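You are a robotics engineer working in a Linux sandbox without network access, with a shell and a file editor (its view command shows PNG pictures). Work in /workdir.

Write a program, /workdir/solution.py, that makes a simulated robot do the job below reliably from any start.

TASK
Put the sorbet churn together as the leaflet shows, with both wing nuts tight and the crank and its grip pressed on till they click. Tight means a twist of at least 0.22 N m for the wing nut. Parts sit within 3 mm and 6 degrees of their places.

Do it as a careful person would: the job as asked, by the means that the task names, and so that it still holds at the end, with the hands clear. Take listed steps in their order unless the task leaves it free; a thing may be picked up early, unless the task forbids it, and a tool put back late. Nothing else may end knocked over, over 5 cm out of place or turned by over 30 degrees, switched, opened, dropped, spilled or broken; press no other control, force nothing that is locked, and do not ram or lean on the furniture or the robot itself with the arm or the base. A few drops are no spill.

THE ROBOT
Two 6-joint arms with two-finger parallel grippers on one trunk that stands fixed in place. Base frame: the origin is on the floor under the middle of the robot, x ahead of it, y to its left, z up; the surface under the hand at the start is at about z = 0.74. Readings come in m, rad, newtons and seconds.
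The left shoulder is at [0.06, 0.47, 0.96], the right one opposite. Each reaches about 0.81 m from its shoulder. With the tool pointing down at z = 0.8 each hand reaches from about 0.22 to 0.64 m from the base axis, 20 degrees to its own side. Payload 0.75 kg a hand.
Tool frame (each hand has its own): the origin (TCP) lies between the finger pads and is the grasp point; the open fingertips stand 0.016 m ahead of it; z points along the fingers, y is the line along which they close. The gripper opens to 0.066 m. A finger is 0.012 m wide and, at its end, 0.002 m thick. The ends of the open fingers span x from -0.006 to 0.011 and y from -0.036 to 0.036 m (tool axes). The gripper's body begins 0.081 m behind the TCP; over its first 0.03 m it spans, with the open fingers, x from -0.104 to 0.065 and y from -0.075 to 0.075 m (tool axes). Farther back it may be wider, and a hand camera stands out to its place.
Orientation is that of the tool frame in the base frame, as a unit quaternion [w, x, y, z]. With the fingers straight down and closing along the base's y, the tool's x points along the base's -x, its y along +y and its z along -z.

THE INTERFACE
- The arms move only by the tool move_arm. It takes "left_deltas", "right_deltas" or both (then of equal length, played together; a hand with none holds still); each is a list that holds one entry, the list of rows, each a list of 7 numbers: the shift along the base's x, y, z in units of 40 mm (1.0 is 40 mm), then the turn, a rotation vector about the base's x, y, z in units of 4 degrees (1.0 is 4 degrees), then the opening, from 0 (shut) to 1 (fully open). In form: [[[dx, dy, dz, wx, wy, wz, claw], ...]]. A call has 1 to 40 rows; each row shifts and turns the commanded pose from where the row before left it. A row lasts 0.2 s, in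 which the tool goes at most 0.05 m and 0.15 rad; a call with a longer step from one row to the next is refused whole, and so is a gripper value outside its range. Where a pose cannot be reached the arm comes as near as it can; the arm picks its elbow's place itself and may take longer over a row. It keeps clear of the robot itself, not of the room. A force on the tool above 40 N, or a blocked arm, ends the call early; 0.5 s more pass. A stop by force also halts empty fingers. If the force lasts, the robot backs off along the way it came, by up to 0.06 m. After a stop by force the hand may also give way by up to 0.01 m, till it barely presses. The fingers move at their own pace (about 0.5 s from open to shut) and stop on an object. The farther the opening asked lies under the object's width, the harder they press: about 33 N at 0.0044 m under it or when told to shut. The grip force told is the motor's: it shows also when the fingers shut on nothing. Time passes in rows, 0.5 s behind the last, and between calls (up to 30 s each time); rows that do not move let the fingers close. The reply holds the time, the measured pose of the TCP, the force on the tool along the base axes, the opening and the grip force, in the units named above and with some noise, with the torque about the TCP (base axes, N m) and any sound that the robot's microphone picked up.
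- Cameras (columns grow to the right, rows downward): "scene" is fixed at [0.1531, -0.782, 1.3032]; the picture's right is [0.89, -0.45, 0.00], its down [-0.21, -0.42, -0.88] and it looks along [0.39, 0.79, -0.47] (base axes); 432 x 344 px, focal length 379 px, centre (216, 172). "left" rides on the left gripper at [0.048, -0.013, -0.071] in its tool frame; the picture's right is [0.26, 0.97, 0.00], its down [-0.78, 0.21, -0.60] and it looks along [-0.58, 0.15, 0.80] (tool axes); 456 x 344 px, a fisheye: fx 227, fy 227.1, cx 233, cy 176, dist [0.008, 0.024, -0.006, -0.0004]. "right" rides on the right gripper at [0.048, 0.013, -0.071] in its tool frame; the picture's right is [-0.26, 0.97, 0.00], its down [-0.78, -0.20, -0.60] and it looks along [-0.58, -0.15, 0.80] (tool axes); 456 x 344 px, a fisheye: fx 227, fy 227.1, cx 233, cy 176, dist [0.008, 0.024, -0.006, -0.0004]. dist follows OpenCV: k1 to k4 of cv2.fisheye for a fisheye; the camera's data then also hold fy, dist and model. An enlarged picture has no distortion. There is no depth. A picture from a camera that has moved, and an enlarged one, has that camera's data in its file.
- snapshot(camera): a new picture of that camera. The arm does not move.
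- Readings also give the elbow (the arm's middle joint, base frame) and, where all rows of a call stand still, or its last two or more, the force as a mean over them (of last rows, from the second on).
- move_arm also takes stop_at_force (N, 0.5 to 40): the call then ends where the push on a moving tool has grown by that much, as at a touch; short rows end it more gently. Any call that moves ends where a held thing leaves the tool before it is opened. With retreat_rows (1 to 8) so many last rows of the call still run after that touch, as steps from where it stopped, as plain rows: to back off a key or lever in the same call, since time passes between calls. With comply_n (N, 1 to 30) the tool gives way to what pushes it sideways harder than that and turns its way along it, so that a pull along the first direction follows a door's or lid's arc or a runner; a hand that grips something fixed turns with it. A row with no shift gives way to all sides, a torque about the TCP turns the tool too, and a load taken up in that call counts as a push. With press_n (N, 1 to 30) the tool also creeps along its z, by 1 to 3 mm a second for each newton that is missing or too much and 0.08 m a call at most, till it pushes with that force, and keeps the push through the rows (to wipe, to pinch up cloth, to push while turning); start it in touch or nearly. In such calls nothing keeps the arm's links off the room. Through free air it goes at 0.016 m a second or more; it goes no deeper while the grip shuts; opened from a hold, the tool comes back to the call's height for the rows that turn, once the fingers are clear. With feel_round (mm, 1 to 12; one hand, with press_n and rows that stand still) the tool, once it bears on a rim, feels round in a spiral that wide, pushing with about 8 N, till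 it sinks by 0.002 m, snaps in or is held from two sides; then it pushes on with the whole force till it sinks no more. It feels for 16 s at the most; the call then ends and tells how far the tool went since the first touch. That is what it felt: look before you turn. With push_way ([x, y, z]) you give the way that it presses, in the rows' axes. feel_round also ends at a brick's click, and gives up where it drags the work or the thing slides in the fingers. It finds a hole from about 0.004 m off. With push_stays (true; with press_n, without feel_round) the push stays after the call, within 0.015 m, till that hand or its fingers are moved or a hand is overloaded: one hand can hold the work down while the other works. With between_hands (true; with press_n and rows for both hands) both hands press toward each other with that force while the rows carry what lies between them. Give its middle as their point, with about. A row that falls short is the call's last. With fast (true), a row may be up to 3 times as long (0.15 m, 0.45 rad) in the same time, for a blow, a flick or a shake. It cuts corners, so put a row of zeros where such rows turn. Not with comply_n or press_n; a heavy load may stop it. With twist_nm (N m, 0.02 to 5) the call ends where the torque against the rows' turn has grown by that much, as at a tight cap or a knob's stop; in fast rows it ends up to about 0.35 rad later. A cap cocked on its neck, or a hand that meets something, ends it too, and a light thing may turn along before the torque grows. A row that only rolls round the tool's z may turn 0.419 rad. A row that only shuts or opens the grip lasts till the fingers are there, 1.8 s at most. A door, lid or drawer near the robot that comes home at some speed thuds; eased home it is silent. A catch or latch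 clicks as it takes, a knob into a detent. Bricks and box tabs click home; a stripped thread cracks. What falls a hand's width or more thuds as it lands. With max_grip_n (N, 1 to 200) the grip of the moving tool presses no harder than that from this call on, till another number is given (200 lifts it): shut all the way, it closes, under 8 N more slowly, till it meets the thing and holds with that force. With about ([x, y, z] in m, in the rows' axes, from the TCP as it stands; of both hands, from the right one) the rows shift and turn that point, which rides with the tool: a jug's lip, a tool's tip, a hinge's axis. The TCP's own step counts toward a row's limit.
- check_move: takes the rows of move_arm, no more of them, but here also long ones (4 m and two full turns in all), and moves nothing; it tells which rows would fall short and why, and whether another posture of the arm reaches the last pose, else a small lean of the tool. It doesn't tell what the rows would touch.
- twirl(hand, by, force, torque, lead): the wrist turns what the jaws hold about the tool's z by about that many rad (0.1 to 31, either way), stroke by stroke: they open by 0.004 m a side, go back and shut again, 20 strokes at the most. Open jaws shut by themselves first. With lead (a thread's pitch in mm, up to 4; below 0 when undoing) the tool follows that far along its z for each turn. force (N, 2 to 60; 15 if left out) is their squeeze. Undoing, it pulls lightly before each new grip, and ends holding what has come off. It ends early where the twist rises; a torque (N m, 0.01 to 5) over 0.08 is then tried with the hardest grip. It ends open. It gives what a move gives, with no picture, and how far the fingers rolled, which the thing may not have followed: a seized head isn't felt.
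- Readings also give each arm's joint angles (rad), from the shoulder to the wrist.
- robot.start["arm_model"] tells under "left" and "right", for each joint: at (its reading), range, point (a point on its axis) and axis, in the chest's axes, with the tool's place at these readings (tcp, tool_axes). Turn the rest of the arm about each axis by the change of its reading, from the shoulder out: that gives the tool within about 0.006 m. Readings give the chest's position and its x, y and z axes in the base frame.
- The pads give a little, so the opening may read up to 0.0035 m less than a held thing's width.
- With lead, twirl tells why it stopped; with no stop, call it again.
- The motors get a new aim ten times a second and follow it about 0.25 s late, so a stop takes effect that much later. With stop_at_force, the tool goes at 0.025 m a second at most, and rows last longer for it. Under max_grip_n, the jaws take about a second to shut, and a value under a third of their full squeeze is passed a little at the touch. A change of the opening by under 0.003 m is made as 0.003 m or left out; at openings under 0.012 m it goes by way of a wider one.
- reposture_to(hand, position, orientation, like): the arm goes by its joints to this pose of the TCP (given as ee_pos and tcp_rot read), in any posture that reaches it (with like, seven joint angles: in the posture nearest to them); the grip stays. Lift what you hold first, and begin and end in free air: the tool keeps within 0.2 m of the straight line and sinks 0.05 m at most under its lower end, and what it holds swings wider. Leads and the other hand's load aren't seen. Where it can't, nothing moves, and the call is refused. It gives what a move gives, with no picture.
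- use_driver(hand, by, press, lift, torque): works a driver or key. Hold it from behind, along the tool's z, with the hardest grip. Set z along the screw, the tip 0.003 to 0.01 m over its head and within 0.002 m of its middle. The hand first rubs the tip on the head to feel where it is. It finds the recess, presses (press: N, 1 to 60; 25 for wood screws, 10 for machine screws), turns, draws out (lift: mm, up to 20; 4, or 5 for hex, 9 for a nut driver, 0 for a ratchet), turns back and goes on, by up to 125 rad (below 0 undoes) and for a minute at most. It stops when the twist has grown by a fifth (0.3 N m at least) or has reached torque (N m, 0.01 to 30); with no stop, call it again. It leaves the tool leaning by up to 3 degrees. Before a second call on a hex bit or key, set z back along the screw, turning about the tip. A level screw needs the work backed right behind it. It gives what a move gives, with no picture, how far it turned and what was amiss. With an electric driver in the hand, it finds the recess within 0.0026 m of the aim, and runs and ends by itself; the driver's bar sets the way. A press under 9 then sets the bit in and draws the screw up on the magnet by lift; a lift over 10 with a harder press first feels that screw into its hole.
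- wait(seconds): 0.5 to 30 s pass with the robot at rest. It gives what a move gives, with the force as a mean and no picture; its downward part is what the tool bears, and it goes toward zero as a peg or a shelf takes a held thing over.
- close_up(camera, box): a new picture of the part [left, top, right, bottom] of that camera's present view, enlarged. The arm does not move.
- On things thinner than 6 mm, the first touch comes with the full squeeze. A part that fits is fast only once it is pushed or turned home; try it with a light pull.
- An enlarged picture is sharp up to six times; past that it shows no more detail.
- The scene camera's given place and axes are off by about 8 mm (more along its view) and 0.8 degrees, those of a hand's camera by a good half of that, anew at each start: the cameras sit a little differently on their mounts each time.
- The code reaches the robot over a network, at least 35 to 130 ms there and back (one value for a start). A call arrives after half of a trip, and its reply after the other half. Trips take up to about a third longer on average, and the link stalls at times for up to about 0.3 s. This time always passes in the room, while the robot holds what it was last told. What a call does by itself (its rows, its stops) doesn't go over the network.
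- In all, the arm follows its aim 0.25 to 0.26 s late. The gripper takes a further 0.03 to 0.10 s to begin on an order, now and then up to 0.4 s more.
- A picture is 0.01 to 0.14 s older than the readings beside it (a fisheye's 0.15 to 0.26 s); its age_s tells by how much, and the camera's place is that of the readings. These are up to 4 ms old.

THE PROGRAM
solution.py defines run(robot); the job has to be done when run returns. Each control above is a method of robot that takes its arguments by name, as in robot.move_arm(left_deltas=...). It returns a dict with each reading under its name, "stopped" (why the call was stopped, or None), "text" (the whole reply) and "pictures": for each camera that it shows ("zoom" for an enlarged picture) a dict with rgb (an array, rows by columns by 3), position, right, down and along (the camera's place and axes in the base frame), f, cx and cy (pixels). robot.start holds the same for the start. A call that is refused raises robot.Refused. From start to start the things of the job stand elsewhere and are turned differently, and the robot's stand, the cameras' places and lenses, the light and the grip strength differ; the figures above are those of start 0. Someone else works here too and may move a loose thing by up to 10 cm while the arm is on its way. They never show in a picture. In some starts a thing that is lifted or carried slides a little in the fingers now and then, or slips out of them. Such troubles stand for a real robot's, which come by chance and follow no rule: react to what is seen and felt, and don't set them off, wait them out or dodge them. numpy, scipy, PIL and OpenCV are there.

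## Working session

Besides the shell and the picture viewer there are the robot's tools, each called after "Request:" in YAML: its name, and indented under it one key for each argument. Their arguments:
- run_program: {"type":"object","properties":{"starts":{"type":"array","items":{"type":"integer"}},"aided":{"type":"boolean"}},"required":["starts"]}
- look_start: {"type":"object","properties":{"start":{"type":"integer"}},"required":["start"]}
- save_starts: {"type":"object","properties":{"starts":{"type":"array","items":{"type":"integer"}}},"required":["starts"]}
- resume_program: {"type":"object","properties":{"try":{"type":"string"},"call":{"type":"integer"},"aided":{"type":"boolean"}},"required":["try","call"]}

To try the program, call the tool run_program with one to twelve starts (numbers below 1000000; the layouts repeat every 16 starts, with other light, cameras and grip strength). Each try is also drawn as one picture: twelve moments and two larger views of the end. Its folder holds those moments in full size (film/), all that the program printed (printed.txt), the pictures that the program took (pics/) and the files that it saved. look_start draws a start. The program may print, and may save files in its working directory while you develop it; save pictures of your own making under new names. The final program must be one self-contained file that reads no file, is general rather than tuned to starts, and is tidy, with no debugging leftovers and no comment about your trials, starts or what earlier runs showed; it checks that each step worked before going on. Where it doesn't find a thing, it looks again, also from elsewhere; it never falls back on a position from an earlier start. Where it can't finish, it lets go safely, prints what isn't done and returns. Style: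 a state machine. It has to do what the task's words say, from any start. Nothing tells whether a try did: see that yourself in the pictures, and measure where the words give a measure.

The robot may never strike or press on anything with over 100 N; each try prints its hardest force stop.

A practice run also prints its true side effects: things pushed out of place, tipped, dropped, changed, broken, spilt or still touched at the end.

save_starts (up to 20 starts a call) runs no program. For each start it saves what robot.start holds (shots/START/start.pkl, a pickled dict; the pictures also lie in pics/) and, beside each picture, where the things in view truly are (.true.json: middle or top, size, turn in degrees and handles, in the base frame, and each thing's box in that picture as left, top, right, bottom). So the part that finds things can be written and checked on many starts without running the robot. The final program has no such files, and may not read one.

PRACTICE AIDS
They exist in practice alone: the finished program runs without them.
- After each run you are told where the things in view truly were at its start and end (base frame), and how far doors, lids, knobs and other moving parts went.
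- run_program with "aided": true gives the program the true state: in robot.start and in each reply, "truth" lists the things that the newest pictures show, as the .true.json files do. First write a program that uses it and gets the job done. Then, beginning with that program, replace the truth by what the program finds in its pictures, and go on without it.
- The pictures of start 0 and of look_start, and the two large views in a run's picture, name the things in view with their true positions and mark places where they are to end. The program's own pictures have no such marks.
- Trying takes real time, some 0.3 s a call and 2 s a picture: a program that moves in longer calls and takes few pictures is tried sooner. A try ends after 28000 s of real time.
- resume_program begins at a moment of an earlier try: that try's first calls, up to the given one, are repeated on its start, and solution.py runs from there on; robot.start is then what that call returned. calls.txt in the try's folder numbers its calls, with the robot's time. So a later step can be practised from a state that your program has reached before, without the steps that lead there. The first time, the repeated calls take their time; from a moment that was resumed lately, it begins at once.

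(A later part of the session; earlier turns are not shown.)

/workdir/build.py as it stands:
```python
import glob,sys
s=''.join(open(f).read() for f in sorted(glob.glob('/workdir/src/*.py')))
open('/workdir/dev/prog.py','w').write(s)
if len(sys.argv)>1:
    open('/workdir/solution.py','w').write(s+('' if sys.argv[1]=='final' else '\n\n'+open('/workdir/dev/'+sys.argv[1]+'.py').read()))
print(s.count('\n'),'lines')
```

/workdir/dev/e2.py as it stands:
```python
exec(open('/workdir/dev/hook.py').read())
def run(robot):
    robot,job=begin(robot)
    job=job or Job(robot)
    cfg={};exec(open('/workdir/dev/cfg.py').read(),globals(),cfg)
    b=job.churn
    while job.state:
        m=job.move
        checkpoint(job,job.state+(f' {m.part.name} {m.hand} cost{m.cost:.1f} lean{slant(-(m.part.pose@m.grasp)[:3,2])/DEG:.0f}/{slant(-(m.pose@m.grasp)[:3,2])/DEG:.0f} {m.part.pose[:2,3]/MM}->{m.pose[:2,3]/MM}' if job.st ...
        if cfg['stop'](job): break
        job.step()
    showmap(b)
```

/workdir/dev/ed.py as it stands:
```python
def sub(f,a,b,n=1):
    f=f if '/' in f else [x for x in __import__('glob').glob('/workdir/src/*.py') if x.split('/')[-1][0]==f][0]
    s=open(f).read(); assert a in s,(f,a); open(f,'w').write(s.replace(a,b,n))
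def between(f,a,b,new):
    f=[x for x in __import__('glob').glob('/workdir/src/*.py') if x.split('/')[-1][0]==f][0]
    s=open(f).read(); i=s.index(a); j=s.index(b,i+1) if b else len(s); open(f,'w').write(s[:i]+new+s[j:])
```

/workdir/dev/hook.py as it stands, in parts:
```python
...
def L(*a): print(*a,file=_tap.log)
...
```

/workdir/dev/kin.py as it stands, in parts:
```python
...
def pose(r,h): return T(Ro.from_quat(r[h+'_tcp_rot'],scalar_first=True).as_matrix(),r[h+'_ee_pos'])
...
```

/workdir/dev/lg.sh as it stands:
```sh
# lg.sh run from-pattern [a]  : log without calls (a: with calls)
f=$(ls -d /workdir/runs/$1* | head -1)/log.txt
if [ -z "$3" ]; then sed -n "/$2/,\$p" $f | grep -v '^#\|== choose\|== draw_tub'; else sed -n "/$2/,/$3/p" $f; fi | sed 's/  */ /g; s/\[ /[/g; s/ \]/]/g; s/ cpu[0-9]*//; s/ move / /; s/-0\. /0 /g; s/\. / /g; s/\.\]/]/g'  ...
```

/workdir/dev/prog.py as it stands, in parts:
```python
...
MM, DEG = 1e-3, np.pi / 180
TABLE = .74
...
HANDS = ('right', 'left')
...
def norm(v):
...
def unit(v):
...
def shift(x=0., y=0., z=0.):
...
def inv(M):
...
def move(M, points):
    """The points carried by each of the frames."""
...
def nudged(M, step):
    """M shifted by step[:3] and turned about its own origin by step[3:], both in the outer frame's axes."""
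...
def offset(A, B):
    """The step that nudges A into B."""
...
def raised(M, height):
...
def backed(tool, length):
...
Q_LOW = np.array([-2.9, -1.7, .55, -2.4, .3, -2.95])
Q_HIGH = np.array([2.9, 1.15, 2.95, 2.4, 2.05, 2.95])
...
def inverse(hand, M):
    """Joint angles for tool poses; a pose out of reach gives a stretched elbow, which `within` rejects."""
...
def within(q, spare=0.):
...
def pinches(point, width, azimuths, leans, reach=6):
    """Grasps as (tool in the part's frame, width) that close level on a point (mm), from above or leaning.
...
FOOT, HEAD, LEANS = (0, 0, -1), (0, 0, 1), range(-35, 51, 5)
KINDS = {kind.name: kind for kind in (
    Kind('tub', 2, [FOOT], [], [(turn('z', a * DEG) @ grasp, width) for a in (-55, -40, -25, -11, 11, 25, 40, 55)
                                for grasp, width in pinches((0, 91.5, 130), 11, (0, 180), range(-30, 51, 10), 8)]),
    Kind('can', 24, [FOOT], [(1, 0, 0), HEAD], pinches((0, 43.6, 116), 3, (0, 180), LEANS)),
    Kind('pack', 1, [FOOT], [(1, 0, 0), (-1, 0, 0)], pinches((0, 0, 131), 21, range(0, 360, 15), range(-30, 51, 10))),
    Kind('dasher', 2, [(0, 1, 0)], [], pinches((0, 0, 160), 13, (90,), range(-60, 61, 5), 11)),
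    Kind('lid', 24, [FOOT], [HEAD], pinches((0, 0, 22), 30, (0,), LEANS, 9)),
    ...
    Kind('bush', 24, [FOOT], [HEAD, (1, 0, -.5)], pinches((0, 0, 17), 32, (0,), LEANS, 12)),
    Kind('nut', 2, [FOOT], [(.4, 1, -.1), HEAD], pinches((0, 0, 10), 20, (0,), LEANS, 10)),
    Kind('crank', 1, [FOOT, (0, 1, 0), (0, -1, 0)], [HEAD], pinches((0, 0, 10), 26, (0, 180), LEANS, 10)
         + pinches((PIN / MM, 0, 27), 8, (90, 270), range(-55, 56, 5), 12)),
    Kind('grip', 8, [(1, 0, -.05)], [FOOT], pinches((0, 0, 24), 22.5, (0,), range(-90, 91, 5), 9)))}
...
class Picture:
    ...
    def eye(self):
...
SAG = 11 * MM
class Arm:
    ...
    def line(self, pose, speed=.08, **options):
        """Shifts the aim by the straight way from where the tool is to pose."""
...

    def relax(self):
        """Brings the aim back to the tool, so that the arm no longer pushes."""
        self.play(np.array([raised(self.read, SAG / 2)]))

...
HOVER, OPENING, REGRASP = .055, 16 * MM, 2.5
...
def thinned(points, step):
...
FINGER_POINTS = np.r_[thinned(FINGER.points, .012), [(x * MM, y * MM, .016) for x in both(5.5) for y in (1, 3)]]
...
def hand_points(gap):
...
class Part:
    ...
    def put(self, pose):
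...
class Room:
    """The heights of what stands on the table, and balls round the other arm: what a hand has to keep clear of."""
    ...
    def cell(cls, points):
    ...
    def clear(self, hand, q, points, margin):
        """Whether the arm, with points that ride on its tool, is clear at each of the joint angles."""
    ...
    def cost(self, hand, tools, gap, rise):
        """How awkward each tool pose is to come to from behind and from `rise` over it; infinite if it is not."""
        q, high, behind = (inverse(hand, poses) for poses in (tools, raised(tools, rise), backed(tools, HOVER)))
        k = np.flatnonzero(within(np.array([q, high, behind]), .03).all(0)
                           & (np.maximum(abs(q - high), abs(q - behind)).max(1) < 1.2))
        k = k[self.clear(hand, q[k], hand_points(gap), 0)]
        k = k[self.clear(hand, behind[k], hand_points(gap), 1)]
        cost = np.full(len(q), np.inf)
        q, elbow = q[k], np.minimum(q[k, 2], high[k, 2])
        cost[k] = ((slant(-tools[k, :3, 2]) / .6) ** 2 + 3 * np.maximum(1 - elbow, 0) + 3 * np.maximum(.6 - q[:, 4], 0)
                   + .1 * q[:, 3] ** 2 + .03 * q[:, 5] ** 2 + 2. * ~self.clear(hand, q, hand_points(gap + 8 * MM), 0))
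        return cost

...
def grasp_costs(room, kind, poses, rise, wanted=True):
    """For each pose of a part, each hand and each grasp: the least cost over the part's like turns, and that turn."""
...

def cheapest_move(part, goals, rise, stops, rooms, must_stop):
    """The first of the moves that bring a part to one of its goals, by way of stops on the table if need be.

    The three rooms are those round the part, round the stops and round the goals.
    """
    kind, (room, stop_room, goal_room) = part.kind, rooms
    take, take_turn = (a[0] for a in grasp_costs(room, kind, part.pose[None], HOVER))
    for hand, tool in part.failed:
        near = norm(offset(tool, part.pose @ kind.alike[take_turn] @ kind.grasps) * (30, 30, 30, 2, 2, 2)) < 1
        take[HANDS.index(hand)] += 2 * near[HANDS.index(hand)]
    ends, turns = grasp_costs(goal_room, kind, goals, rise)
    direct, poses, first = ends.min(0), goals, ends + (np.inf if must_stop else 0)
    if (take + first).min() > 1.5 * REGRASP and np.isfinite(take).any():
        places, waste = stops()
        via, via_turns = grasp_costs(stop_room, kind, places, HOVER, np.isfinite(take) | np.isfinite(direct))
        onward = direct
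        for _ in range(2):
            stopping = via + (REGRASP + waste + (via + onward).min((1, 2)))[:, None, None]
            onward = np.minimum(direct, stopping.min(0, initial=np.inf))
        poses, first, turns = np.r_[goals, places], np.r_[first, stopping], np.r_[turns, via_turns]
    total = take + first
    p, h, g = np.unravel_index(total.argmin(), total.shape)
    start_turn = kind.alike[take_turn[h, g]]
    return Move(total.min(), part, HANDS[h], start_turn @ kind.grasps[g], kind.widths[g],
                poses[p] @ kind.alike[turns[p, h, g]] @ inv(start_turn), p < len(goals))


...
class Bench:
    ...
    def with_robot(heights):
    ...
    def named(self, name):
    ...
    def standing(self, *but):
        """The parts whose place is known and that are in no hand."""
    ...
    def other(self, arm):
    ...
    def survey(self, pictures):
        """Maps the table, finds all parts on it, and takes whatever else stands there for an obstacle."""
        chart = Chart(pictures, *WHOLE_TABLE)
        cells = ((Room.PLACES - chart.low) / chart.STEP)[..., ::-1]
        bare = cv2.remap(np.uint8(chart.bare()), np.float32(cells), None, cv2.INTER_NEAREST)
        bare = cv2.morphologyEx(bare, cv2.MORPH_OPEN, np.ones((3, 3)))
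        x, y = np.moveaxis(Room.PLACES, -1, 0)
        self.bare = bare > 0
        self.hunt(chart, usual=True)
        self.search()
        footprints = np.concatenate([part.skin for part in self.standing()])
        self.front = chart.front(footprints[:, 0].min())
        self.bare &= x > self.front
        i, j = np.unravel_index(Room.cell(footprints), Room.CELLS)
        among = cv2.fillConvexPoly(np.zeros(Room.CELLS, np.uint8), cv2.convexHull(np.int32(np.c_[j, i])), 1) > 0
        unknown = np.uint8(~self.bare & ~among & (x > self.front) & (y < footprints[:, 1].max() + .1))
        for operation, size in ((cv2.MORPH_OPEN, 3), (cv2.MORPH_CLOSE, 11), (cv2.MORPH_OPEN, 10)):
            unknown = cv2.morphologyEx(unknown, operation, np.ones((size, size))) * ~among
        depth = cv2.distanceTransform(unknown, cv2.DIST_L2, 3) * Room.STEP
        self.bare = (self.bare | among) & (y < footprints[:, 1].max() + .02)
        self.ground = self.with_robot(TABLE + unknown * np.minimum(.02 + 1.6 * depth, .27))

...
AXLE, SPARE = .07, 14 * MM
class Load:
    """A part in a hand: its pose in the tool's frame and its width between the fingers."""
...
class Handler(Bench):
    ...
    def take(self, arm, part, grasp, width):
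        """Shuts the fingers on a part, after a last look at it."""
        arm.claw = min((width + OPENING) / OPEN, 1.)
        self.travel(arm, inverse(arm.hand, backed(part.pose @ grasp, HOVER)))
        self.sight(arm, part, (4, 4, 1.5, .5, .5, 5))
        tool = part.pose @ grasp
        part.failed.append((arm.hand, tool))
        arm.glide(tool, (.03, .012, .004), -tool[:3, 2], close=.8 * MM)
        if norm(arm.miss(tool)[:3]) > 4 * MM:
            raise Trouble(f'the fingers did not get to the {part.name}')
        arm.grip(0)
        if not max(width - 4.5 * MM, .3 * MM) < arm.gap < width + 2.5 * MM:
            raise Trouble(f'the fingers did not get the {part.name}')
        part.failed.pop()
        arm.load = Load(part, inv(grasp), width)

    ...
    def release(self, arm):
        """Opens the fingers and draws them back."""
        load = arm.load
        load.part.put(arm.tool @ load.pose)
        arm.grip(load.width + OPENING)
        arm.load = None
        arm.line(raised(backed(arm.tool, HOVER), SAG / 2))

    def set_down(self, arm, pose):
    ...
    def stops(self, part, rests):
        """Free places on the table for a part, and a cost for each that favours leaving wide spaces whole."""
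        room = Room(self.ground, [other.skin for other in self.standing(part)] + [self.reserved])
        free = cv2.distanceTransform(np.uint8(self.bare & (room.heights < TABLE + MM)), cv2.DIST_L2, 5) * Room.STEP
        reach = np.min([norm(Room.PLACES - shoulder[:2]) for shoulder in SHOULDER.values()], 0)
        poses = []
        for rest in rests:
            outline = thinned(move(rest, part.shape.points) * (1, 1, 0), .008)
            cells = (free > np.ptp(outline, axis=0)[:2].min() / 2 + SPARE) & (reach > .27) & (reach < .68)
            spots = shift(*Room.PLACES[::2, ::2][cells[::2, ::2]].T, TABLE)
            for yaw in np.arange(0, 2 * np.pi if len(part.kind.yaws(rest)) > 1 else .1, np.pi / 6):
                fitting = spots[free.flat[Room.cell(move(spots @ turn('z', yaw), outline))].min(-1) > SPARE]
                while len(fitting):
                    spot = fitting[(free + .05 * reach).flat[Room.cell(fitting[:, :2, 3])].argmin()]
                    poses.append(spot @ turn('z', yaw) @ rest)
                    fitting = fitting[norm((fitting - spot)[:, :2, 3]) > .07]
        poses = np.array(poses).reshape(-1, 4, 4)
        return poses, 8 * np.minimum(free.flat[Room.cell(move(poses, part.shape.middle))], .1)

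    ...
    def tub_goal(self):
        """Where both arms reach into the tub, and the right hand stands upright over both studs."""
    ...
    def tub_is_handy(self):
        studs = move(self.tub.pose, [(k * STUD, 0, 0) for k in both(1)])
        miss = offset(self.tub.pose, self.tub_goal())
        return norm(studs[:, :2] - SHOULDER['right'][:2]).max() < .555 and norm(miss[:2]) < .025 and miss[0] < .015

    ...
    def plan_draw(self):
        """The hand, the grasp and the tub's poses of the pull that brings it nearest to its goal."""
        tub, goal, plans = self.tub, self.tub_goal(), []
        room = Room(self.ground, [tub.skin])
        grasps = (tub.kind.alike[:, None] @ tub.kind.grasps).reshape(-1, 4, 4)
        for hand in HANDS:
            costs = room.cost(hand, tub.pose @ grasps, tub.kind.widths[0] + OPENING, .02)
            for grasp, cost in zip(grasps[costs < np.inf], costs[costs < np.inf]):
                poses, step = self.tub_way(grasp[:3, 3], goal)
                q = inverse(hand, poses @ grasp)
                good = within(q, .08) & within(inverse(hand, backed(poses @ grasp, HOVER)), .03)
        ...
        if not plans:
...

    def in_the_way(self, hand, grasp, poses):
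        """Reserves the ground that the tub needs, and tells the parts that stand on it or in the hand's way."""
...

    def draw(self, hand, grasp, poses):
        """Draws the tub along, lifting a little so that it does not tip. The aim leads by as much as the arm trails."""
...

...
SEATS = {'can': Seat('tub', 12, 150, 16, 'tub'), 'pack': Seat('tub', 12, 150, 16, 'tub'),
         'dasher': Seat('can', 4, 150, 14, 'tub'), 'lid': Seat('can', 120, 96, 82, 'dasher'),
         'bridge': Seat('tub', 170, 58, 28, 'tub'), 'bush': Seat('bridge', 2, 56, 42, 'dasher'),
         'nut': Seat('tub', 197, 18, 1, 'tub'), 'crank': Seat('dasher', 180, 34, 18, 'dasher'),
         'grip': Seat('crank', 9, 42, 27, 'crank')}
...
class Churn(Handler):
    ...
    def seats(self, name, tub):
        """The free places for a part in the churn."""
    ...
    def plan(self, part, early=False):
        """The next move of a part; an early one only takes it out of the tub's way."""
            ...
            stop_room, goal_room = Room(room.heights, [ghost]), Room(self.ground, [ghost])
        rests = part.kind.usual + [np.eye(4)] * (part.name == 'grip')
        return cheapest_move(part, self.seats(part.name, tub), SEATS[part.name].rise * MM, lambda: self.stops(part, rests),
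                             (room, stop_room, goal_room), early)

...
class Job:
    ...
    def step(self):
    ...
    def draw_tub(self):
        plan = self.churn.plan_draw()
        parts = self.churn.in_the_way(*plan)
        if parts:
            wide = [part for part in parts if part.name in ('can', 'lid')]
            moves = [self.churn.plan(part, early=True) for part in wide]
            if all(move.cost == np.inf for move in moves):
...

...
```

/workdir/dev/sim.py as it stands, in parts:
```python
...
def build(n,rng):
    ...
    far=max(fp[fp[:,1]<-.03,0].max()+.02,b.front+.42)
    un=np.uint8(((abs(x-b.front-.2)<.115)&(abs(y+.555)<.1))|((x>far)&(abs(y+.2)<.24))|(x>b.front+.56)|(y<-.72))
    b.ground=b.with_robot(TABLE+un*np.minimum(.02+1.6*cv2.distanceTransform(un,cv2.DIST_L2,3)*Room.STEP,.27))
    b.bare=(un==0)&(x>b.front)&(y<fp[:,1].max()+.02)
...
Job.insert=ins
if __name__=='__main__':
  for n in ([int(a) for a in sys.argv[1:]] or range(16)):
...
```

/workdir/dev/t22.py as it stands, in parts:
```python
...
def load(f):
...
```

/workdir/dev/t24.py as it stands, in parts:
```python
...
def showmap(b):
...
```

```bash
cd /workdir && python3 - <<'EOF'
exec(open('dev/ed.py').read())
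between('g','    def in_the_way(','    def draw(','''    def reserve(self, grasp, poses):
        """Notes the space that the tub and the hand that draws it pass through."""
        goal = self.tub_goal()
        sweep = np.r_[poses, [nudged(poses[-1], k * offset(poses[-1], goal)) for k in np.linspace(0, 1, 20)]]
        tub = thinned(move(inv(self.tub.pose), self.tub.skin), 6 * MM)
        tub[:, 2] = np.where(norm(tub[:, :2]) < .1, 0, .095)
        tools = np.r_[poses @ grasp, backed(poses[[0, -1]] @ grasp, HOVER)]
        self.reserved = np.r_[move(sweep, tub).reshape(-1, 3), move(tools, hand_points(.03)).reshape(-1, 3)]

    def from_reserved(self, part):
        """How far each cell lies from the reserved space, as far as that is low enough to matter to a part."""
        outside = np.ones(Room.CELLS, np.uint8)
        outside.flat[Room.cell(self.reserved[self.reserved[:, 2] < part.skin[:, 2].max() + .015])] = 0
        return cv2.distanceTransform(outside, cv2.DIST_L2, 5) * Room.STEP

    def in_the_way(self):
        return [part for part in self.standing(self.tub)
                if not part.fitted and self.from_reserved(part).flat[Room.cell(part.skin)].min() < SPARE]

''')
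sub('g','''        room = Room(self.ground, [other.skin for other in self.standing(part)] + [self.reserved])
        free = cv2.distanceTransform(np.uint8(self.bare & (room.heights < TABLE + MM)), cv2.DIST_L2, 5) * Room.STEP
''','''        empty = self.bare & (self.room(part).heights < TABLE + MM) & (self.from_reserved(part) > .012)
        free = cv2.distanceTransform(np.uint8(empty), cv2.DIST_L2, 5) * Room.STEP
''')
sub('i','''        parts = self.churn.in_the_way(*plan)
''','''        self.churn.reserve(*plan[1:])
        parts = self.churn.in_the_way()
''')
EOF
python3 build.py; cat > dev/t25.py <<'EOF'
__name__='x';exec(open('/workdir/dev/sim.py').read());__name__='__main__'
for n in (0,4):
  job=build(n,np.random.default_rng(0));b=job.churn;b.tub.put(b.tub_goal());K=KINDS['pack']
  room=Room(b.ground,[b.tub.skin]);S=b.seats('pack',b.tub.pose)
  c,_=grasp_costs(room,K,S,.15)
  for s,cc in zip(S,c): print(s[:2,3]/MM,[(round(x.min(),1),int(np.isfinite(x).sum()),int(x.argmin()//9*15),int(x.argmin()%9*10-30)) for x in cc])
EOF
python3 dev/t25.py
```

```text
1685 lines
[ 515.  -106.5] [(np.float64(inf), 0, 0, -30), (np.float64(inf), 0, 0, -30)]
[445.8 -33.7] [(np.float64(inf), 0, 0, -30), (np.float64(2.3), 1, 180, 40)]
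[ 373.  -102.9] [(np.float64(0.5), 4, 0, -20), (np.float64(inf), 0, 0, -30)]
[ 442.2 -175.7] [(np.float64(0.9), 5, 180, 30), (np.float64(inf), 0, 0, -30)]
[450.7 -79.4] [(np.float64(inf), 0, 0, -30), (np.float64(inf), 0, 0, -30)]
[373.6 -15.1] [(np.float64(inf), 0, 0, -30), (np.float64(0.8), 4, 180, 30)]
[309.3 -92.3] [(np.float64(2.1), 5, 180, 10), (np.float64(inf), 0, 0, -30)]
[ 386.4 -156.5] [(np.float64(0.4), 5, 180, 20), (np.float64(inf), 0, 0, -30)]
```

```bash
cd /workdir && python3 - <<'EOF'
exec(open('dev/ed.py').read())
sub('b',"pinches((0, 0, 131), 21, range(0, 360, 15), range(-30, 51, 10))","pinches((0, 0, 138), 21, range(0, 360, 15), range(-40, 51, 10), 11)")
EOF
python3 build.py; python3 dev/t25.py; cat > dev/simall.sh <<'EOF'
cd /workdir; o=${1:-0}
(python3 dev/sim.py $(seq $o $((o+7))) > v/s1.txt 2>&1 &  python3 dev/sim.py $(seq $((o+8)) $((o+15))) > v/s2.txt 2>&1; wait); cat v/s1.txt v/s2.txt | cut -c1-330
EOF
bash dev/simall.sh
```

```text
1685 lines
[ 515.  -106.5] [(np.float64(0.8), 33, 60, -20), (np.float64(inf), 0, 0, -30)]
[445.8 -33.7] [(np.float64(0.8), 33, 360, -20), (np.float64(1.7), 12, 240, 10)]
[ 373.  -102.9] [(np.float64(0.1), 140, 255, -10), (np.float64(1.9), 5, 120, 30)]
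[ 442.2 -175.7] [(np.float64(0.1), 148, 150, 20), (np.float64(inf), 0, 0, -30)]
[450.7 -79.4] [(np.float64(0.3), 49, 60, -30), (np.float64(2.4), 4, 345, -20)]
[373.6 -15.1] [(np.float64(0.3), 46, 360, -30), (np.float64(0.8), 34, 240, 0)]
[309.3 -92.3] [(np.float64(0.0), 136, 255, -20), (np.float64(1.2), 6, 120, 20)]
[ 386.4 -156.5] [(np.float64(0.0), 159, 150, 10), (np.float64(3.6), 1, 30, -20)]
0 8s caR0_0 liR20_20 paR0_0 paR20_20 drawl40 caR0>0 paR0>0 paR0>0 paL30>30 paR40>40 !!choose Trouble('no hand can move the dasher')
1 9s caR0_0 paR0_0 paR20_20 paL0_0 !!draw_tub Trouble('no hand can move the lid')
2 21s caR0_0 paR0_0 paR0_0 paR10_10 drawl40 caR0>0 paR0>0 paR0>0 paR20>20 paL20>20 !!choose Trouble('no hand can move the dasher')
3 6s caR0_0 paR0_0 drawr40 caR0>0 paR0>0 paR0>0 paR20>20 paL20>20 !!choose Trouble('no hand can move the dasher')
4 14s liR0_0 caR0_0 nuR0_0 paR20_20 drawr40 caR0>0 paR0>0 paR0>0 paR20>20 paL0_0 paR20>20 !!choose Trouble('no hand can move the dasher')
5 9s caR15_15 paR10_10 paL0_0 drawl40 caR15>15 paR0>0 paR0>0 paR20>20 paR30>30 !!choose Trouble('no hand can move the dasher')
6 7s liR0_0 caR0_0 paR0_0 drawl40 caR0>0 paR0>0 paR0>0 paR20>20 paR20>20 !!insert Trouble('the left arm has no clear way')
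7 10s paR0_0 paR10_10 drawr40 caR0>0 paR0>0 paR0>0 paR20>20 paR20>20 !!choose Trouble('no hand can move the dasher')
8 6s caR0_0 paR0_0 drawl40 caR0>0 paR0>0 paR0>0 paR20>20 paL20>20 !!choose Trouble('no hand can move the dasher')
9 12s liR0_0 caR0_0 paR10_10 paL0_0 drawl37 caR0>0 paR0>0 paR0>0 paR20>20 paL20>20 !!choose Trouble('no hand can move the dasher')
10 9s caR0_0 paR0_0 paR10_10 drawr14 drawr40 caR0>0 paR0>0 paR0>0 paR20>20 paR20>20 !!choose Trouble('no hand can move the dasher')
11 8s paR0_0 paR0_0 drawr40 caR0>0 paR0>0 paR0>0 paR20>20 paR20>20 !!choose Trouble('no hand can move the dasher')
12 11s caR0_0 liR0_0 paR0_0 nuR10_10 drawr40 caR0>0 paR0>0 paR0>0 paR20>20 paL0_0 paR20>20 !!choose Trouble('no hand can move the dasher')
13 12s caR0_0 paR0_0 paR20_20 drawl37 caR0>0 paR0>0 paR0>0 paL20>20 paR30>30 !!choose Trouble('no hand can move the dasher')
14 12s caR0_0 paR0_0 paR0_0 drawl40 caR0>0 paR0>0 paR0>0 paR20>20 paL20>20 !!choose Trouble('no hand can move the dasher')
15 4s caR0_0 drawr40 caR0>0 paR0>0 paR0>0 paR20>20 paR30>30 !!choose Trouble('no hand can move the dasher')
```

```bash
cd /workdir && cat > dev/t25.py <<'EOF'
__name__='x';exec(open('/workdir/dev/sim.py').read());__name__='__main__'
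for n in (0,4,2):
  job=build(n,np.random.default_rng(0));b=job.churn;b.tub.put(b.tub_goal());K=KINDS['dasher']
  for p,s in zip(b.named('pack'),b.seats('pack',b.tub.pose)): p.put(s)
  b.named('can')[0].put(b.seats('can',b.tub.pose)[0]);b.named('lid')[0].put(shift(3,3))
  d=b.named('dasher')[0];room=b.room(d);S=b.seats('dasher',b.tub.pose)
  print(n,np.arange(-60,61,5)[[0,1,2,3,4,5,6,-7,-6,-5,-4,-3,-2,-1]])
  k=[0,1,2,3,4,5,6,-7,-6,-5,-4,-3,-2,-1]
  print('take',grasp_costs(room,K,d.pose[None],HOVER)[0][0][1,k])
  print(grasp_costs(room,K,S,.15)[0].min(0)[:,k])
EOF
python3 dev/t25.py
```

```text
0 [-60 -55 -50 -45 -40 -35 -30  30  35  40  45  50  55  60]
take [inf inf inf inf inf inf inf inf inf inf inf inf inf inf]
[[3.2 2.7 2.3 1.9 1.5 1.2 0.9 0.8 1.1 1.5 1.9 2.3 2.8 3.3]
 [4.  3.7 3.6 inf inf inf inf inf inf inf inf 3.4 3.6 3.9]]
4 [-60 -55 -50 -45 -40 -35 -30  30  35  40  45  50  55  60]
take [inf inf inf inf inf inf inf inf inf inf inf inf inf inf]
[[3.2 2.7 2.3 1.8 1.5 1.1 0.9 0.8 1.1 1.5 1.9 2.3 2.8 3.3]
 [3.3 3.  2.4 2.2 2.1 inf inf inf 2.1 1.9 2.1 2.4 3.  3.3]]
2 [-60 -55 -50 -45 -40 -35 -30  30  35  40  45  50  55  60]
take [inf inf inf inf inf inf inf inf inf inf inf inf inf inf]
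[[3.2 2.7 2.3 1.8 1.5 1.1 0.9 0.8 1.1 1.5 1.9 2.3 2.8 3.3]
 [3.3 3.  2.4 2.2 2.1 inf inf inf 2.1 1.9 2.1 2.4 3.  3.3]]
```

```bash
cd /workdir && python3 - <<'EOF'
exec(open('dev/ed.py').read())
sub('b',"range(-60, 61, 5), 11))","range(-60, 61, 5), 13.5))")
EOF
python3 build.py; python3 dev/t25.py | grep take;  bash dev/simall.sh | sed 's/paR[0-9]*>[0-9]* //g'
```

```text
1685 lines
take [inf inf inf inf inf inf inf inf inf inf inf inf inf inf]
take [1.9 2.1 2.2 2.4 inf inf inf inf inf inf 2.2 2.  1.9 1.8]
take [inf inf 2.4 2.5 inf inf inf inf inf inf 2.2 2.2 inf inf]
0 8s caR0_0 liR20_20 paR0_0 paR20_20 drawl40 caR0>0 paL30>30 !!choose Trouble('no hand can move the dasher')
1 9s caR0_0 paR0_0 paR20_20 paL0_0 !!draw_tub Trouble('no hand can move the lid')
2 25s caR0_0 paR0_0 paR0_0 paR10_10 drawl40 caR0>0 paL20>20 daL45>45 liR10>10 brL15>15 buR0>0 nuR0>0 !!choose Trouble('no hand can move the nut')
3 7s caR0_0 paR0_0 drawr40 caR0>0 paL20>20 !!choose Trouble('no hand can move the dasher')
4 24s liR0_0 caR0_0 nuR0_0 paR20_20 drawr40 caR0>0 paL0_0 daL45>45 liR0>0 brL15>15 buR0>0 nuR0>0 nuR5>5 crR0>0 grR3_3 grR42>45
5 9s caR15_15 paR10_10 paL0_0 drawl40 caR15>15 !!choose Trouble('no hand can move the dasher')
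6 7s liR0_0 caR0_0 paR0_0 drawl40 caR0>0 !!insert Trouble('the left arm has no clear way')
7 13s paR0_0 paR10_10 drawr40 caR0>0 daL40>50 liR0>0 brL20>20 buR0>0 !!choose Trouble('no hand can move the nut')
8 8s caR0_0 paR0_0 drawl40 caR0>0 paL20>20 daL45>45 liR0>0 brL20>20 !!choose Trouble('no hand can move the bush')
9 15s liR0_0 caR0_0 paR10_10 paL0_0 drawl37 caR0>0 paL20>20 daL40>50 liR0>0 brL20>20 buR0>0 nuR0>0 nuR5>5 !!choose Trouble('no hand can move the crank')
10 11s caR0_0 paR0_0 paR10_10 drawr14 drawr40 caR0>0 daL45>45 liR15>15 brL20>20 !!choose Trouble('no hand can move the bush')
11 12s paR0_0 paR0_0 drawr40 caR0>0 daL40>50 liR10>10 brL20>20 buR10>10 !!choose Trouble('no hand can move the nut')
12 15s caR0_0 liR0_0 paR0_0 nuR10_10 drawr40 caR0>0 paL0_0 daL40>50 liR0>0 brL20>20 buR5>5 nuR0>0 nuR10>10 !!choose Trouble('no hand can move the crank')
13 14s caR0_0 paR0_0 paR20_20 drawl37 caR0>0 paL20>20 daL45>45 liR30>30 brL15>15 buR5>5 nuR0>0 nuR10>10 crR0>0 grR52>35
14 15s caR0_0 paR0_0 paR0_0 drawl40 caR0>0 paL20>20 daL40>50 liR0>0 brL20>20 buR10>10 nuR5>5 !!choose Trouble('no hand can move the nut')
15 6s caR0_0 drawr40 caR0>0 daL30>60 liR0>0 brL20>20 buR0>0 !!choose Trouble('no hand can move the nut')
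```

```bash
cd /workdir && python3 - <<'EOF'
exec(open('dev/ed.py').read())
sub('f',"self.with_robot(TABLE + unknown * np.minimum(.02 + 1.6 * depth, .27))","self.with_robot(TABLE - 2 * MM + unknown * np.minimum(.02 + 1.6 * depth, .27))")
sub('/workdir/dev/sim.py',"TABLE+un*","TABLE-.002+un*")
sub('/workdir/dev/sim.py',"(abs(y+.555)<.1))","(abs(y-min(-.555,fp[:,1].min()-.125))<.1))")
sub('g','''        tool = part.pose @ grasp
        part.failed''','''        tool = part.pose @ grasp
        tool = nudged(tool, np.r_[0, 0, 0, np.cross(tool[:3, 1], unit(tool[:3, 1] * (1, 1, 0)))])
        tool = raised(tool, max(TABLE + MM - move(tool, FINGER_POINTS)[:, 2].min(), 0))
        part.failed''')
sub('g',"arm.load = Load(part, inv(grasp), width)","arm.load = Load(part, inv(tool) @ part.pose, width)")
sub('b',"pinches((0, 0, 10), 20, (0,), LEANS, 10)),","pinches((0, 0, 10), 20, (0, -20, 20), LEANS, 10)\n         + pinches((0, 0, 15), 41, (90,), LEANS, 10)),")
sub('e',"def cheapest_move(part, goals, rise, stops, rooms, must_stop):","def cheapest_move(part, goals, rise, suited, stops, rooms, must_stop):")
sub('e',"grasp_costs(goal_room, kind, goals, rise)","grasp_costs(goal_room, kind, goals, rise, suited)")
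sub('e',"The three rooms are those round the part, round the stops and round the goals.","Only the suited grasps may bring it to a goal. The rooms are those round the part, the stops and the goals.")
sub('h','''        return cheapest_move(part, self.seats(part.name, tub), SEATS[part.name].rise * MM, lambda: self.stops(part, rests),
                             (room, stop_room, goal_room), early)''','''        grasps = part.kind.grasps
        suited = (grasps[:, 2, 2] < -.999) & (abs(grasps[:, 1, 1]) > .999) if part.name == 'nut' else True
        return cheapest_move(part, self.seats(part.name, tub), SEATS[part.name].rise * MM, suited,
                             lambda: self.stops(part, rests), (room, stop_room, goal_room), early)''')
EOF
python3 build.py; bash dev/simall.sh | sed 's/paR[0-9]*>[0-9]* //g; s/ca.*draw[lr][0-9]* ca//'
```

```text
1690 lines
0 9s R0>0 paL30>30 !!choose Trouble('no hand can move the dasher')
1 17s R5>5 paL40>40 daL40_40 daL30>60 liR35>35 brL35>35 buR10>10 !!choose Trouble('no hand can move the nut')
2 20s R0>0 paL20>20 daL45>45 liR10>10 brL15>15 buR0>0 nuR0>0 nuR0_0 nuR0>0 !!choose Trouble('no hand can move the crank')
3 5s R0>0 paL20>20 !!choose Trouble('no hand can move the dasher')
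4 20s liR0_0 R0>0 paL0_0 daL45>45 liR0>0 brL15>15 buR0>0 nuR0>0 nuR0>0 crR0>0 grR3_3 grR47>40
5 7s R10>10 !!choose Trouble('no hand can move the dasher')
6 4s liR0_0 R0>0 !!insert Trouble('the left arm has no clear way')
7 14s paR0_0 paR10_10 drawr40 caR0>0 daL40>50 liR0>0 brL20>20 buR0>0 nuR0>0 nuR0>0 crR45>45 grR42>45
8 10s R0>0 paL20>20 daL45>45 liR0>0 brL20>20 buR5>5 nuR0>0 nuR0>0 crR0>0 grR47>40
9 16s liR0_0 R0>0 paL20>20 daL40>50 liR0>0 brL20>20 buR0>0 nuR0>0 nuR0>0 !!choose Trouble('no hand can move the crank')
10 14s R0>0 daL45>45 liR15>15 brL20>20 buR0>0 nuR0>0 nuR20_20 nuR0>0 crR0>0 grR37>50
11 16s paR0_0 paR0_0 drawr40 caR0>0 daL40>50 liR10>10 brL20>20 buR10>10 nuR0>0 nuR0>0 crR0>0 grR3_3 grR47>40
12 11s R0>0 paL0_0 daL40>50 liR0>0 brL20>20 buR5>5 nuR0>0 nuR0>0 !!choose Trouble('no hand can move the crank')
13 14s R0>0 paL20>20 daL45>45 liR30>30 brL15>15 buR5>5 nuR0>0 !!choose Trouble('no hand can move the nut')
14 18s R0>0 paL20>20 daL40>50 liR0>0 brL20>20 buR10>10 nuR0>0 nuR0>0 crR35>55 grR37>50
15 10s R0>0 daL30>60 liR0>0 brL20>20 buR0>0 nuR0>0 nuR10_10 nuR0>0 !!choose Trouble('no hand can move the crank')
```

```bash
cd /workdir && cat > dev/t26.py <<'EOF'
__name__='x';exec(open('/workdir/dev/sim.py').read());__name__='__main__'
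def why(room,hand,tools,gap,rise):
    q,high,behind=(inverse(hand,p) for p in (tools,raised(tools,rise),backed(tools,HOVER)))
    lv=(abs(tools[...,2,1])<.25)&(tools[...,2,2]<-.3)
    a=lv&within(q,.03);b=a&within(high,.03);c=b&within(behind,.03);d=c&(np.maximum(abs(q-high),abs(q-behind)).max(1)<1.2)
    e=d&room.clear(hand,q,hand_points(gap),0);f=e&room.clear(hand,behind,hand_points(gap),1)
    lim=((q[lv]<Q_LOW+.03)|(q[lv]>Q_HIGH-.03)).sum(0)
    return [int(x.sum()) for x in (lv,a,b,c,d,e,f)],lim.tolist()
for n in map(int,sys.argv[1:]):
    job=build(n%16,np.random.default_rng(n));LOG=[];b=job.churn
    try:
        while job.state: job.state=getattr(job,job.state)()
    except Trouble as e:
        p=job.move.part;K=p.kind;print(n,e,p.middle/MM,'x',p.pose[:3,0],'z',p.pose[:3,2],'tub',b.tub.pose[:2,3]/MM)
        room=b.room(p)
        for h in HANDS: print(' take',h,why(room,h,(p.pose@K.alike[:,None]@K.grasps).reshape(-1,4,4),K.widths[0]+OPENING,HOVER))
        c=grasp_costs(room,K,b.seats(p.name,b.tub.pose),SEATS[p.name].rise*MM)[0].min(0);t=grasp_costs(room,K,p.pose[None],HOVER)[0][0]
        print(' take',[np.flatnonzero(np.isfinite(x)).tolist() for x in t],'goal',np.isfinite(c).sum(1))
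EOF
python3 dev/t26.py 0 3 5 1 13 2 9 12
```

```text
0 no hand can move the dasher [588.  401.  746.5] x [-0.  1.  0.] z [-1. -0.  0.] tub [ 444.  -104.7]
 take right ([18, 0, 0, 0, 0, 0, 0], [0, 18, 18, 0, 0, 0])
 take left ([18, 0, 0, 0, 0, 0, 0], [0, 0, 0, 14, 6, 6])
 take [[], []] goal [22  6]
3 no hand can move the dasher [564.  314.  746.5] x [0.5 0.9 0. ] z [-0.9  0.5  0. ] tub [393.  -88.3]
 take right ([18, 0, 0, 0, 0, 0, 0], [0, 18, 18, 0, 0, 0])
 take left ([18, 0, 0, 0, 0, 0, 0], [0, 0, 0, 14, 6, 5])
 take [[], []] goal [24 10]
5 no hand can move the dasher [614.  376.  746.5] x [0.3 1.  0. ] z [-1.   0.3  0. ] tub [ 440.  -100.5]
 take right ([18, 0, 0, 0, 0, 0, 0], [0, 18, 18, 0, 0, 0])
 take left ([18, 0, 0, 0, 0, 0, 0], [0, 0, 0, 14, 6, 5])
 take [[], []] goal [22  6]
1 no hand can move the nut [ 693. -382.  751.] x [-0.1 -1.   0. ] z [0. 0. 1.] tub [ 454.  -115.5]
 take right ([144, 8, 8, 8, 8, 8, 8], [0, 133, 124, 0, 11, 11])
 take left ([144, 0, 0, 0, 0, 0, 0], [0, 144, 144, 0, 12, 0])
 take [[54, 55, 56, 57, 65, 66, 67, 68], []] goal [68 52]
13 no hand can move the nut [ 375. -308.  751.] x [-0.2  1.   0. ] z [0. 0. 1.] tub [386.1 -78.4]
 take right ([144, 123, 123, 123, 123, 96, 91], [0, 0, 0, 5, 8, 11])
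 take left ([144, 0, 0, 0, 0, 0, 0], [0, 144, 144, 0, 19, 20])
 take [[0, 1, 2, 3, 4, 5, 6, 7, 8, 9, 10, 11, 12, 13, 14, 15, 16, 17, 18, 19, 20, 21, 22, 23, 24, 25, 26, 27, 28, 29, 30, 31, 32, 33, 34, 35, 36, 37, 38, 39, 40, 41, 42, 43, 44, 45, 46, 47, 48, 49, 50, 51, 52, 53, 54, 55, 56, 57, 58, 59, 60, 61, 62, 63], []] goal [68 72]
2 no hand can move the crank [ 477. -333.  753.] x [-0.5  0.9  0. ] z [0.9 0.5 0. ] tub [380.  -85.8]
 take right ([16, 1, 1, 0, 0, 0, 0], [0, 14, 10, 0, 12, 8])
 take left ([16, 0, 0, 0, 0, 0, 0], [0, 16, 16, 0, 0, 0])
 take [[], []] goal [82 40]
9 no hand can move the crank [ 438. -338.  753.] x [-0.4  0.9  0. ] z [-0.9 -0.4  0. ] tub [370.9 -79.3]
 take right ([16, 0, 0, 0, 0, 0, 0], [0, 0, 0, 16, 2, 8])
 take left ([16, 0, 0, 0, 0, 0, 0], [0, 16, 16, 0, 0, 0])
 take [[], []] goal [82 44]
12 no hand can move the crank [ 424. -409.  753.] x [0.9 0.3 0. ] z [ 0.3 -0.9  0. ] tub [380.  -85.8]
 take right ([16, 16, 16, 16, 16, 1, 0], [0, 0, 0, 0, 0, 0])
 take left ([16, 0, 0, 0, 0, 0, 0], [0, 16, 16, 0, 16, 8])
 take [[], []] goal [82 40]
```

```bash
cd /workdir && python3 - <<'EOF'
exec(open('dev/ed.py').read())
sub('b',"pinches((0, 0, 160), 13, (90,), range(-60, 61, 5), 13.5))","pinches((0, 0, 160), 13, (90,), range(-60, 61, 5), 13.5)\n         + pinches((0, 0, 122), 13, (90,), (-90, -75, 75, 90), 12))")
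sub('b',"(90, 270), range(-55, 56, 5), 12))","(90, 270), range(-90, 91, 5), 12))")
sub('e',"raised(tools, rise), backed(tools, HOVER)))","raised(tools, rise), backed(tools, min(rise, HOVER))))")
sub('g',"room.cost(hand, tub.pose @ grasps, tub.kind.widths[0] + OPENING, .02)","room.cost(hand, tub.pose @ grasps, tub.kind.widths[0] + OPENING, HOVER)")
sub('g',"< .555 and","< .547 and")
sub('g','''        arm.load = None
        arm.line(raised(backed(arm.tool, HOVER), SAG / 2))
''','''        arm.load = None
        arm.withdraw(HOVER)
''')
sub('d','''    def relax(self):''','''    def withdraw(self, length):
        """Draws the tool back along its fingers, or as far as the arm can."""
        poses = raised(backed(self.tool, np.linspace(0, length, 12)), SAG / 2)
        self.line(poses[max(np.cumprod(within(inverse(self.hand, poses), -.05)).sum() - 1, 0)])

    def relax(self):''')
sub('i',"self.churn.plan(part, early=True) for part in wide]","self.churn.plan(part, early=True) for part in wide]")
sub('h',"rests = part.kind.usual + [np.eye(4)] * (part.name == 'grip')","rests = part.kind.usual + [np.eye(4)] * (part.name == 'grip')")
EOF
python3 build.py; bash dev/simall.sh | sed 's/paR[0-9]*>[0-9]* //g; s/ca.*draw[lr][0-9]* ca//; s/liR.*buR[0-9]*>[0-9]*//'; python3 -c "
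import pickle;d=pickle.load(open('shots/0/start.pkl','rb'));print([j['range'] for j in d['arm_model']['left']['joints']] if 'joints' in d['arm_model']['left'] else str(d['arm_model']['left'])[:900])"
```

```text
1696 lines
0 10s R0>0 paL30>30 daL0_0 daL35>55  nuR0>0 nuR15_15 nuR0>0 !!choose Trouble('no hand can move the crank')
1 17s R5>5 paL40>40 daL0_0 daL30>60  nuR0>0 nuR20_20 nuR0>0 crR0>0 grR3_3 grR47>40
2 31s R0>0 paL20>20 daL45>45  nuR0>0 nuR0_0 nuR0>0 crR30>60 grR3_3 grR47>40
3 9s R0>0 paL20>20 daL0_0 daL40>50  nuR0>0 nuR0>0 crR0_0 crR45>45 !!choose Trouble('no hand can move the grip')
4 21s  nuR0>0 nuR0>0 crR0>0 grR3_3 grR47>40
5 9s R10>10 daL0_0 daL35>55  nuR0>0 !!choose Trouble('no hand can move the nut')
6 5s liR0_0 R0>0 !!insert Trouble('the left arm has no clear way')
7 19s paR0_0 paR10_10 drawr40 caR0>0 daL40>50  nuR0>0 nuR0>0 crR45>45 grR42>45
8 8s R0>0 paL20>20 daL45>45  nuR0>0 nuR0>0 crR0>0 grR47>40
9 17s  nuR0>0 nuR0>0 crR0_0 crR45>45 grR42>45
10 11s R0>0 daL45>45  nuR0>0 nuR20_20 nuR0>0 crR0>0 grR37>50
11 17s paR0_0 paR0_0 drawr40 caR0>0 daL40>50  nuR0>0 nuR0>0 crR0>0 grR3_3 grR47>40
12 20s R0>0 paL0_0 daL40>50  nuR0>0 nuR0>0 crR30>60 grR47>40
13 12s R0>0 paL20>20 daL45>45  nuR0>0 nuR0>0 crR0>0 grR52>35
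14 17s R0>0 paL20>20 daL40>50  nuR0>0 nuR0>0 crR35>55 grR37>50
15 11s R0>0 daL30>60  nuR0>0 nuR10_10 nuR0>0 crR0_0 crR45>45 !!choose Trouble('no hand can move the grip')
{'at': [0.8889, 0.19408, 0.0, 1.38806, 0.00192, 1.57586, 0.88506], 'range': [[-3.05433, 3.05433], [-1.81514, 1.22173], [0.0, 0.0], [0.03491, 3.10669], [-3.05433, 3.05433], [-1.8326, 2.19911], [-3.05433, 3.05433]], 'point': [[0.06, 0.47, -0.048], [0.06, 0.47, 0.0], [0.06, 0.47, 0.0], [0.1333, 0.3797, 0.2829], [0.2593, 0.2244, 0.2806], [0.3224, 0.1468, 0.2795], [0.3211, 0.148, 0.1747]], 'axis': [[0.0, 0.0, -1.0], [0.7764, 0.6302, 0.0], [0.0, 0.0, 0.0], [0.7764, 0.6302, 0.0], [-0.6302, 0.7763, 0.0114], [0.7764, 0.6303, -0.002], [0.0119, -0.0115, 0.9999]], 'slides': [False, False, False, False, False, False, False], 'tcp': [0.3201, 0.1491, 0.0797], 'tool_axes': [[-0.9999, 0.0031, 0.0112], [0.0032, 0.9999, 0.0115], [-0.0111, 0.0115, -0.9999]]}
```

```bash
cd /workdir && cat > dev/cfg.py <<'EOF'
def stop(job): return job.state=='choose' and job.churn.named('dasher')[0].fitted
EOF
python3 - <<'EOF'
s=open('/workdir/dev/e2.py').read()
s=s.replace("        job.step()\n","""        try: job.step()
        except Exception as e:
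            import traceback;L(traceback.format_exc());print('CRASH',job.state,repr(e),[(f.name,f.lineno) for f in traceback.extract_tb(e.__traceback__)][-3:]);break
""").replace("    showmap(b)","    if b.bare is not None: showmap(b)")
open('/workdir/dev/e2.py','w').write(s)
EOF
python3 build.py e2
```

```text
1696 lines
```

Request:
run_program:
  starts: [0,2]
  aided: true

```text
start 0: the program ran to its end; ended at 445 s after 331 calls; force stops 0; side effects: none; picture: runs/013_start0/film.png
truly, at the start (base frame, m): churn tub middle [0.607, 0.059, 0.839], turned -90.0 degrees; churn can middle [0.417, -0.118, 0.804], turned -3.0 degrees; cold pack middle [0.686, -0.181, 0.814], turned 107.0 degrees; cold pack middle [0.411, 0.018, 0.814], turned -108.0 degrees; cold pack middle [0.439, -0.211, 0.814], turned 5.0 degrees; cold pack middle [0.42, 0.164, 0.814], turned -138.0 degrees; dasher middle [0.588, 0.401, 0.747], turned -90.0 degrees; can lid middle [0.563, -0.135, 0.755], turned -84.0 degrees; churn bridge middle [0.532, 0.281, 0.749], turned -178.0 degrees; brass bush middle [0.583, -0.392, 0.751], turned -132.0 degrees; wing nut middle [0.672, -0.357, 0.751], turned -75.0 degrees; wing nut middle [0.379, -0.322, 0.751], turned 75.0 degrees; crank middle [0.584, -0.261, 0.751], turned -126.0 degrees; crank grip middle [0.472, -0.304, 0.754], turned -129.0 degrees
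truly, at the end (base frame, m): churn tub middle [0.442, -0.103, 0.839], turned 41.0 degrees; churn can middle [0.396, -0.395, 0.804], turned -34.0 degrees; cold pack middle [0.686, -0.181, 0.814], turned 107.0 degrees; cold pack middle [0.366, -0.494, 0.814], turned -90.0 degrees; cold pack middle [0.389, -0.665, 0.814], turned -59.0 degrees; cold pack middle [0.42, 0.164, 0.814], turned -138.0 degrees; dasher middle [0.588, 0.401, 0.747], turned -90.0 degrees; can lid middle [0.496, -0.415, 0.755], turned 20.0 degrees; churn bridge middle [0.532, 0.281, 0.749], turned -178.0 degrees; brass bush middle [0.583, -0.392, 0.751], turned -132.0 degrees; wing nut middle [0.672, -0.357, 0.751], turned -75.0 degrees; wing nut middle [0.379, -0.322, 0.751], turned 75.0 degrees; crank middle [0.584, -0.261, 0.751], turned -126.0 degrees; sorbet churn leaflet middle [0.859, -0.222, 0.873], turned -97.0 degrees
the tub is not where it was
CRASH draw_tub Trouble('the right arm does not reach') [('release', 1354), ('withdraw', 818), ('line', 796)]

start 2: the program ran to its end; ended at 551 s after 435 calls; force stops 0; side effects: none; picture: runs/013_start2/film.png
truly, at the start (base frame, m): churn tub middle [0.518, 0.066, 0.839], turned -89.0 degrees; churn can middle [0.293, -0.095, 0.804], turned -162.0 degrees; cold pack middle [0.462, -0.13, 0.814], turned 93.0 degrees; cold pack middle [0.297, 0.035, 0.814], turned -94.0 degrees; cold pack middle [0.299, -0.192, 0.814], turned -5.0 degrees; cold pack middle [0.325, 0.171, 0.814], turned 135.0 degrees; dasher middle [0.511, 0.398, 0.747], turned -78.0 degrees; can lid middle [0.563, -0.179, 0.755], turned -173.0 degrees; churn bridge middle [0.482, 0.287, 0.749], turned -177.0 degrees; brass bush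 middle [0.361, -0.305, 0.751], turned -2.0 degrees; wing nut middle [0.487, -0.384, 0.751], turned -166.0 degrees; wing nut middle [0.551, -0.277, 0.751], turned 4.0 degrees; crank middle [0.477, -0.333, 0.751], turned 179.0 degrees; crank grip middle [0.618, -0.351, 0.754], turned -83.0 degrees
truly, at the end (base frame, m): churn tub middle [0.377, -0.098, 0.839], turned -31.0 degrees; churn can middle [0.377, -0.098, 0.822], turned -177.0 degrees; cold pack middle [0.439, -0.08, 0.832], turned 105.0 degrees; cold pack middle [0.319, -0.111, 0.832], turned -78.0 degrees; cold pack middle [0.396, -0.157, 0.832], turned 18.0 degrees; cold pack middle [0.416, -0.063, 0.912], turned -113.0 degrees; dasher middle [0.511, 0.398, 0.747], turned -78.0 degrees; can lid middle [0.563, -0.179, 0.755], turned -173.0 degrees; churn bridge middle [0.482, 0.287, 0.749], turned -177.0 degrees; brass bush middle [0.361, -0.305, 0.751], turned -2.0 degrees; wing nut middle [0.487, -0.384, 0.751], turned -166.0 degrees; wing nut middle [0.551, -0.277, 0.751], turned 4.0 degrees; crank middle [0.477, -0.333, 0.751], turned 179.0 degrees; crank grip middle [0.618, -0.351, 0.754], turned -83.0 degrees; folded blue t-shirt middle [0.431, -0.555, 0.771], turned -89.0 degrees; folded blue t-shirt middle [0.43, -0.563, 0.75], turned -91.0 degrees
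height 6.114030583227903
miss [ 1.   0.6  6.   0.1 -0.2  0.2]
height 6.816533284614401
miss [ 0.4  3.7  5.1 -0.4  0.2 -0.7]
height 11.050976607348217
miss [ 7.4  1.4  5.7 -0.4 -0.   1. ]
height 6.0952394242126395
miss [ 0.9  4.   5.7  0.9 -1.   0.1]
CRASH insert Trouble('the left arm stopped: stopped in row 5 (left hand): the held thing left the tool; the commanded pose is now the measured one') [('line', 797), ('follow', 788), ('play', 770)]
```

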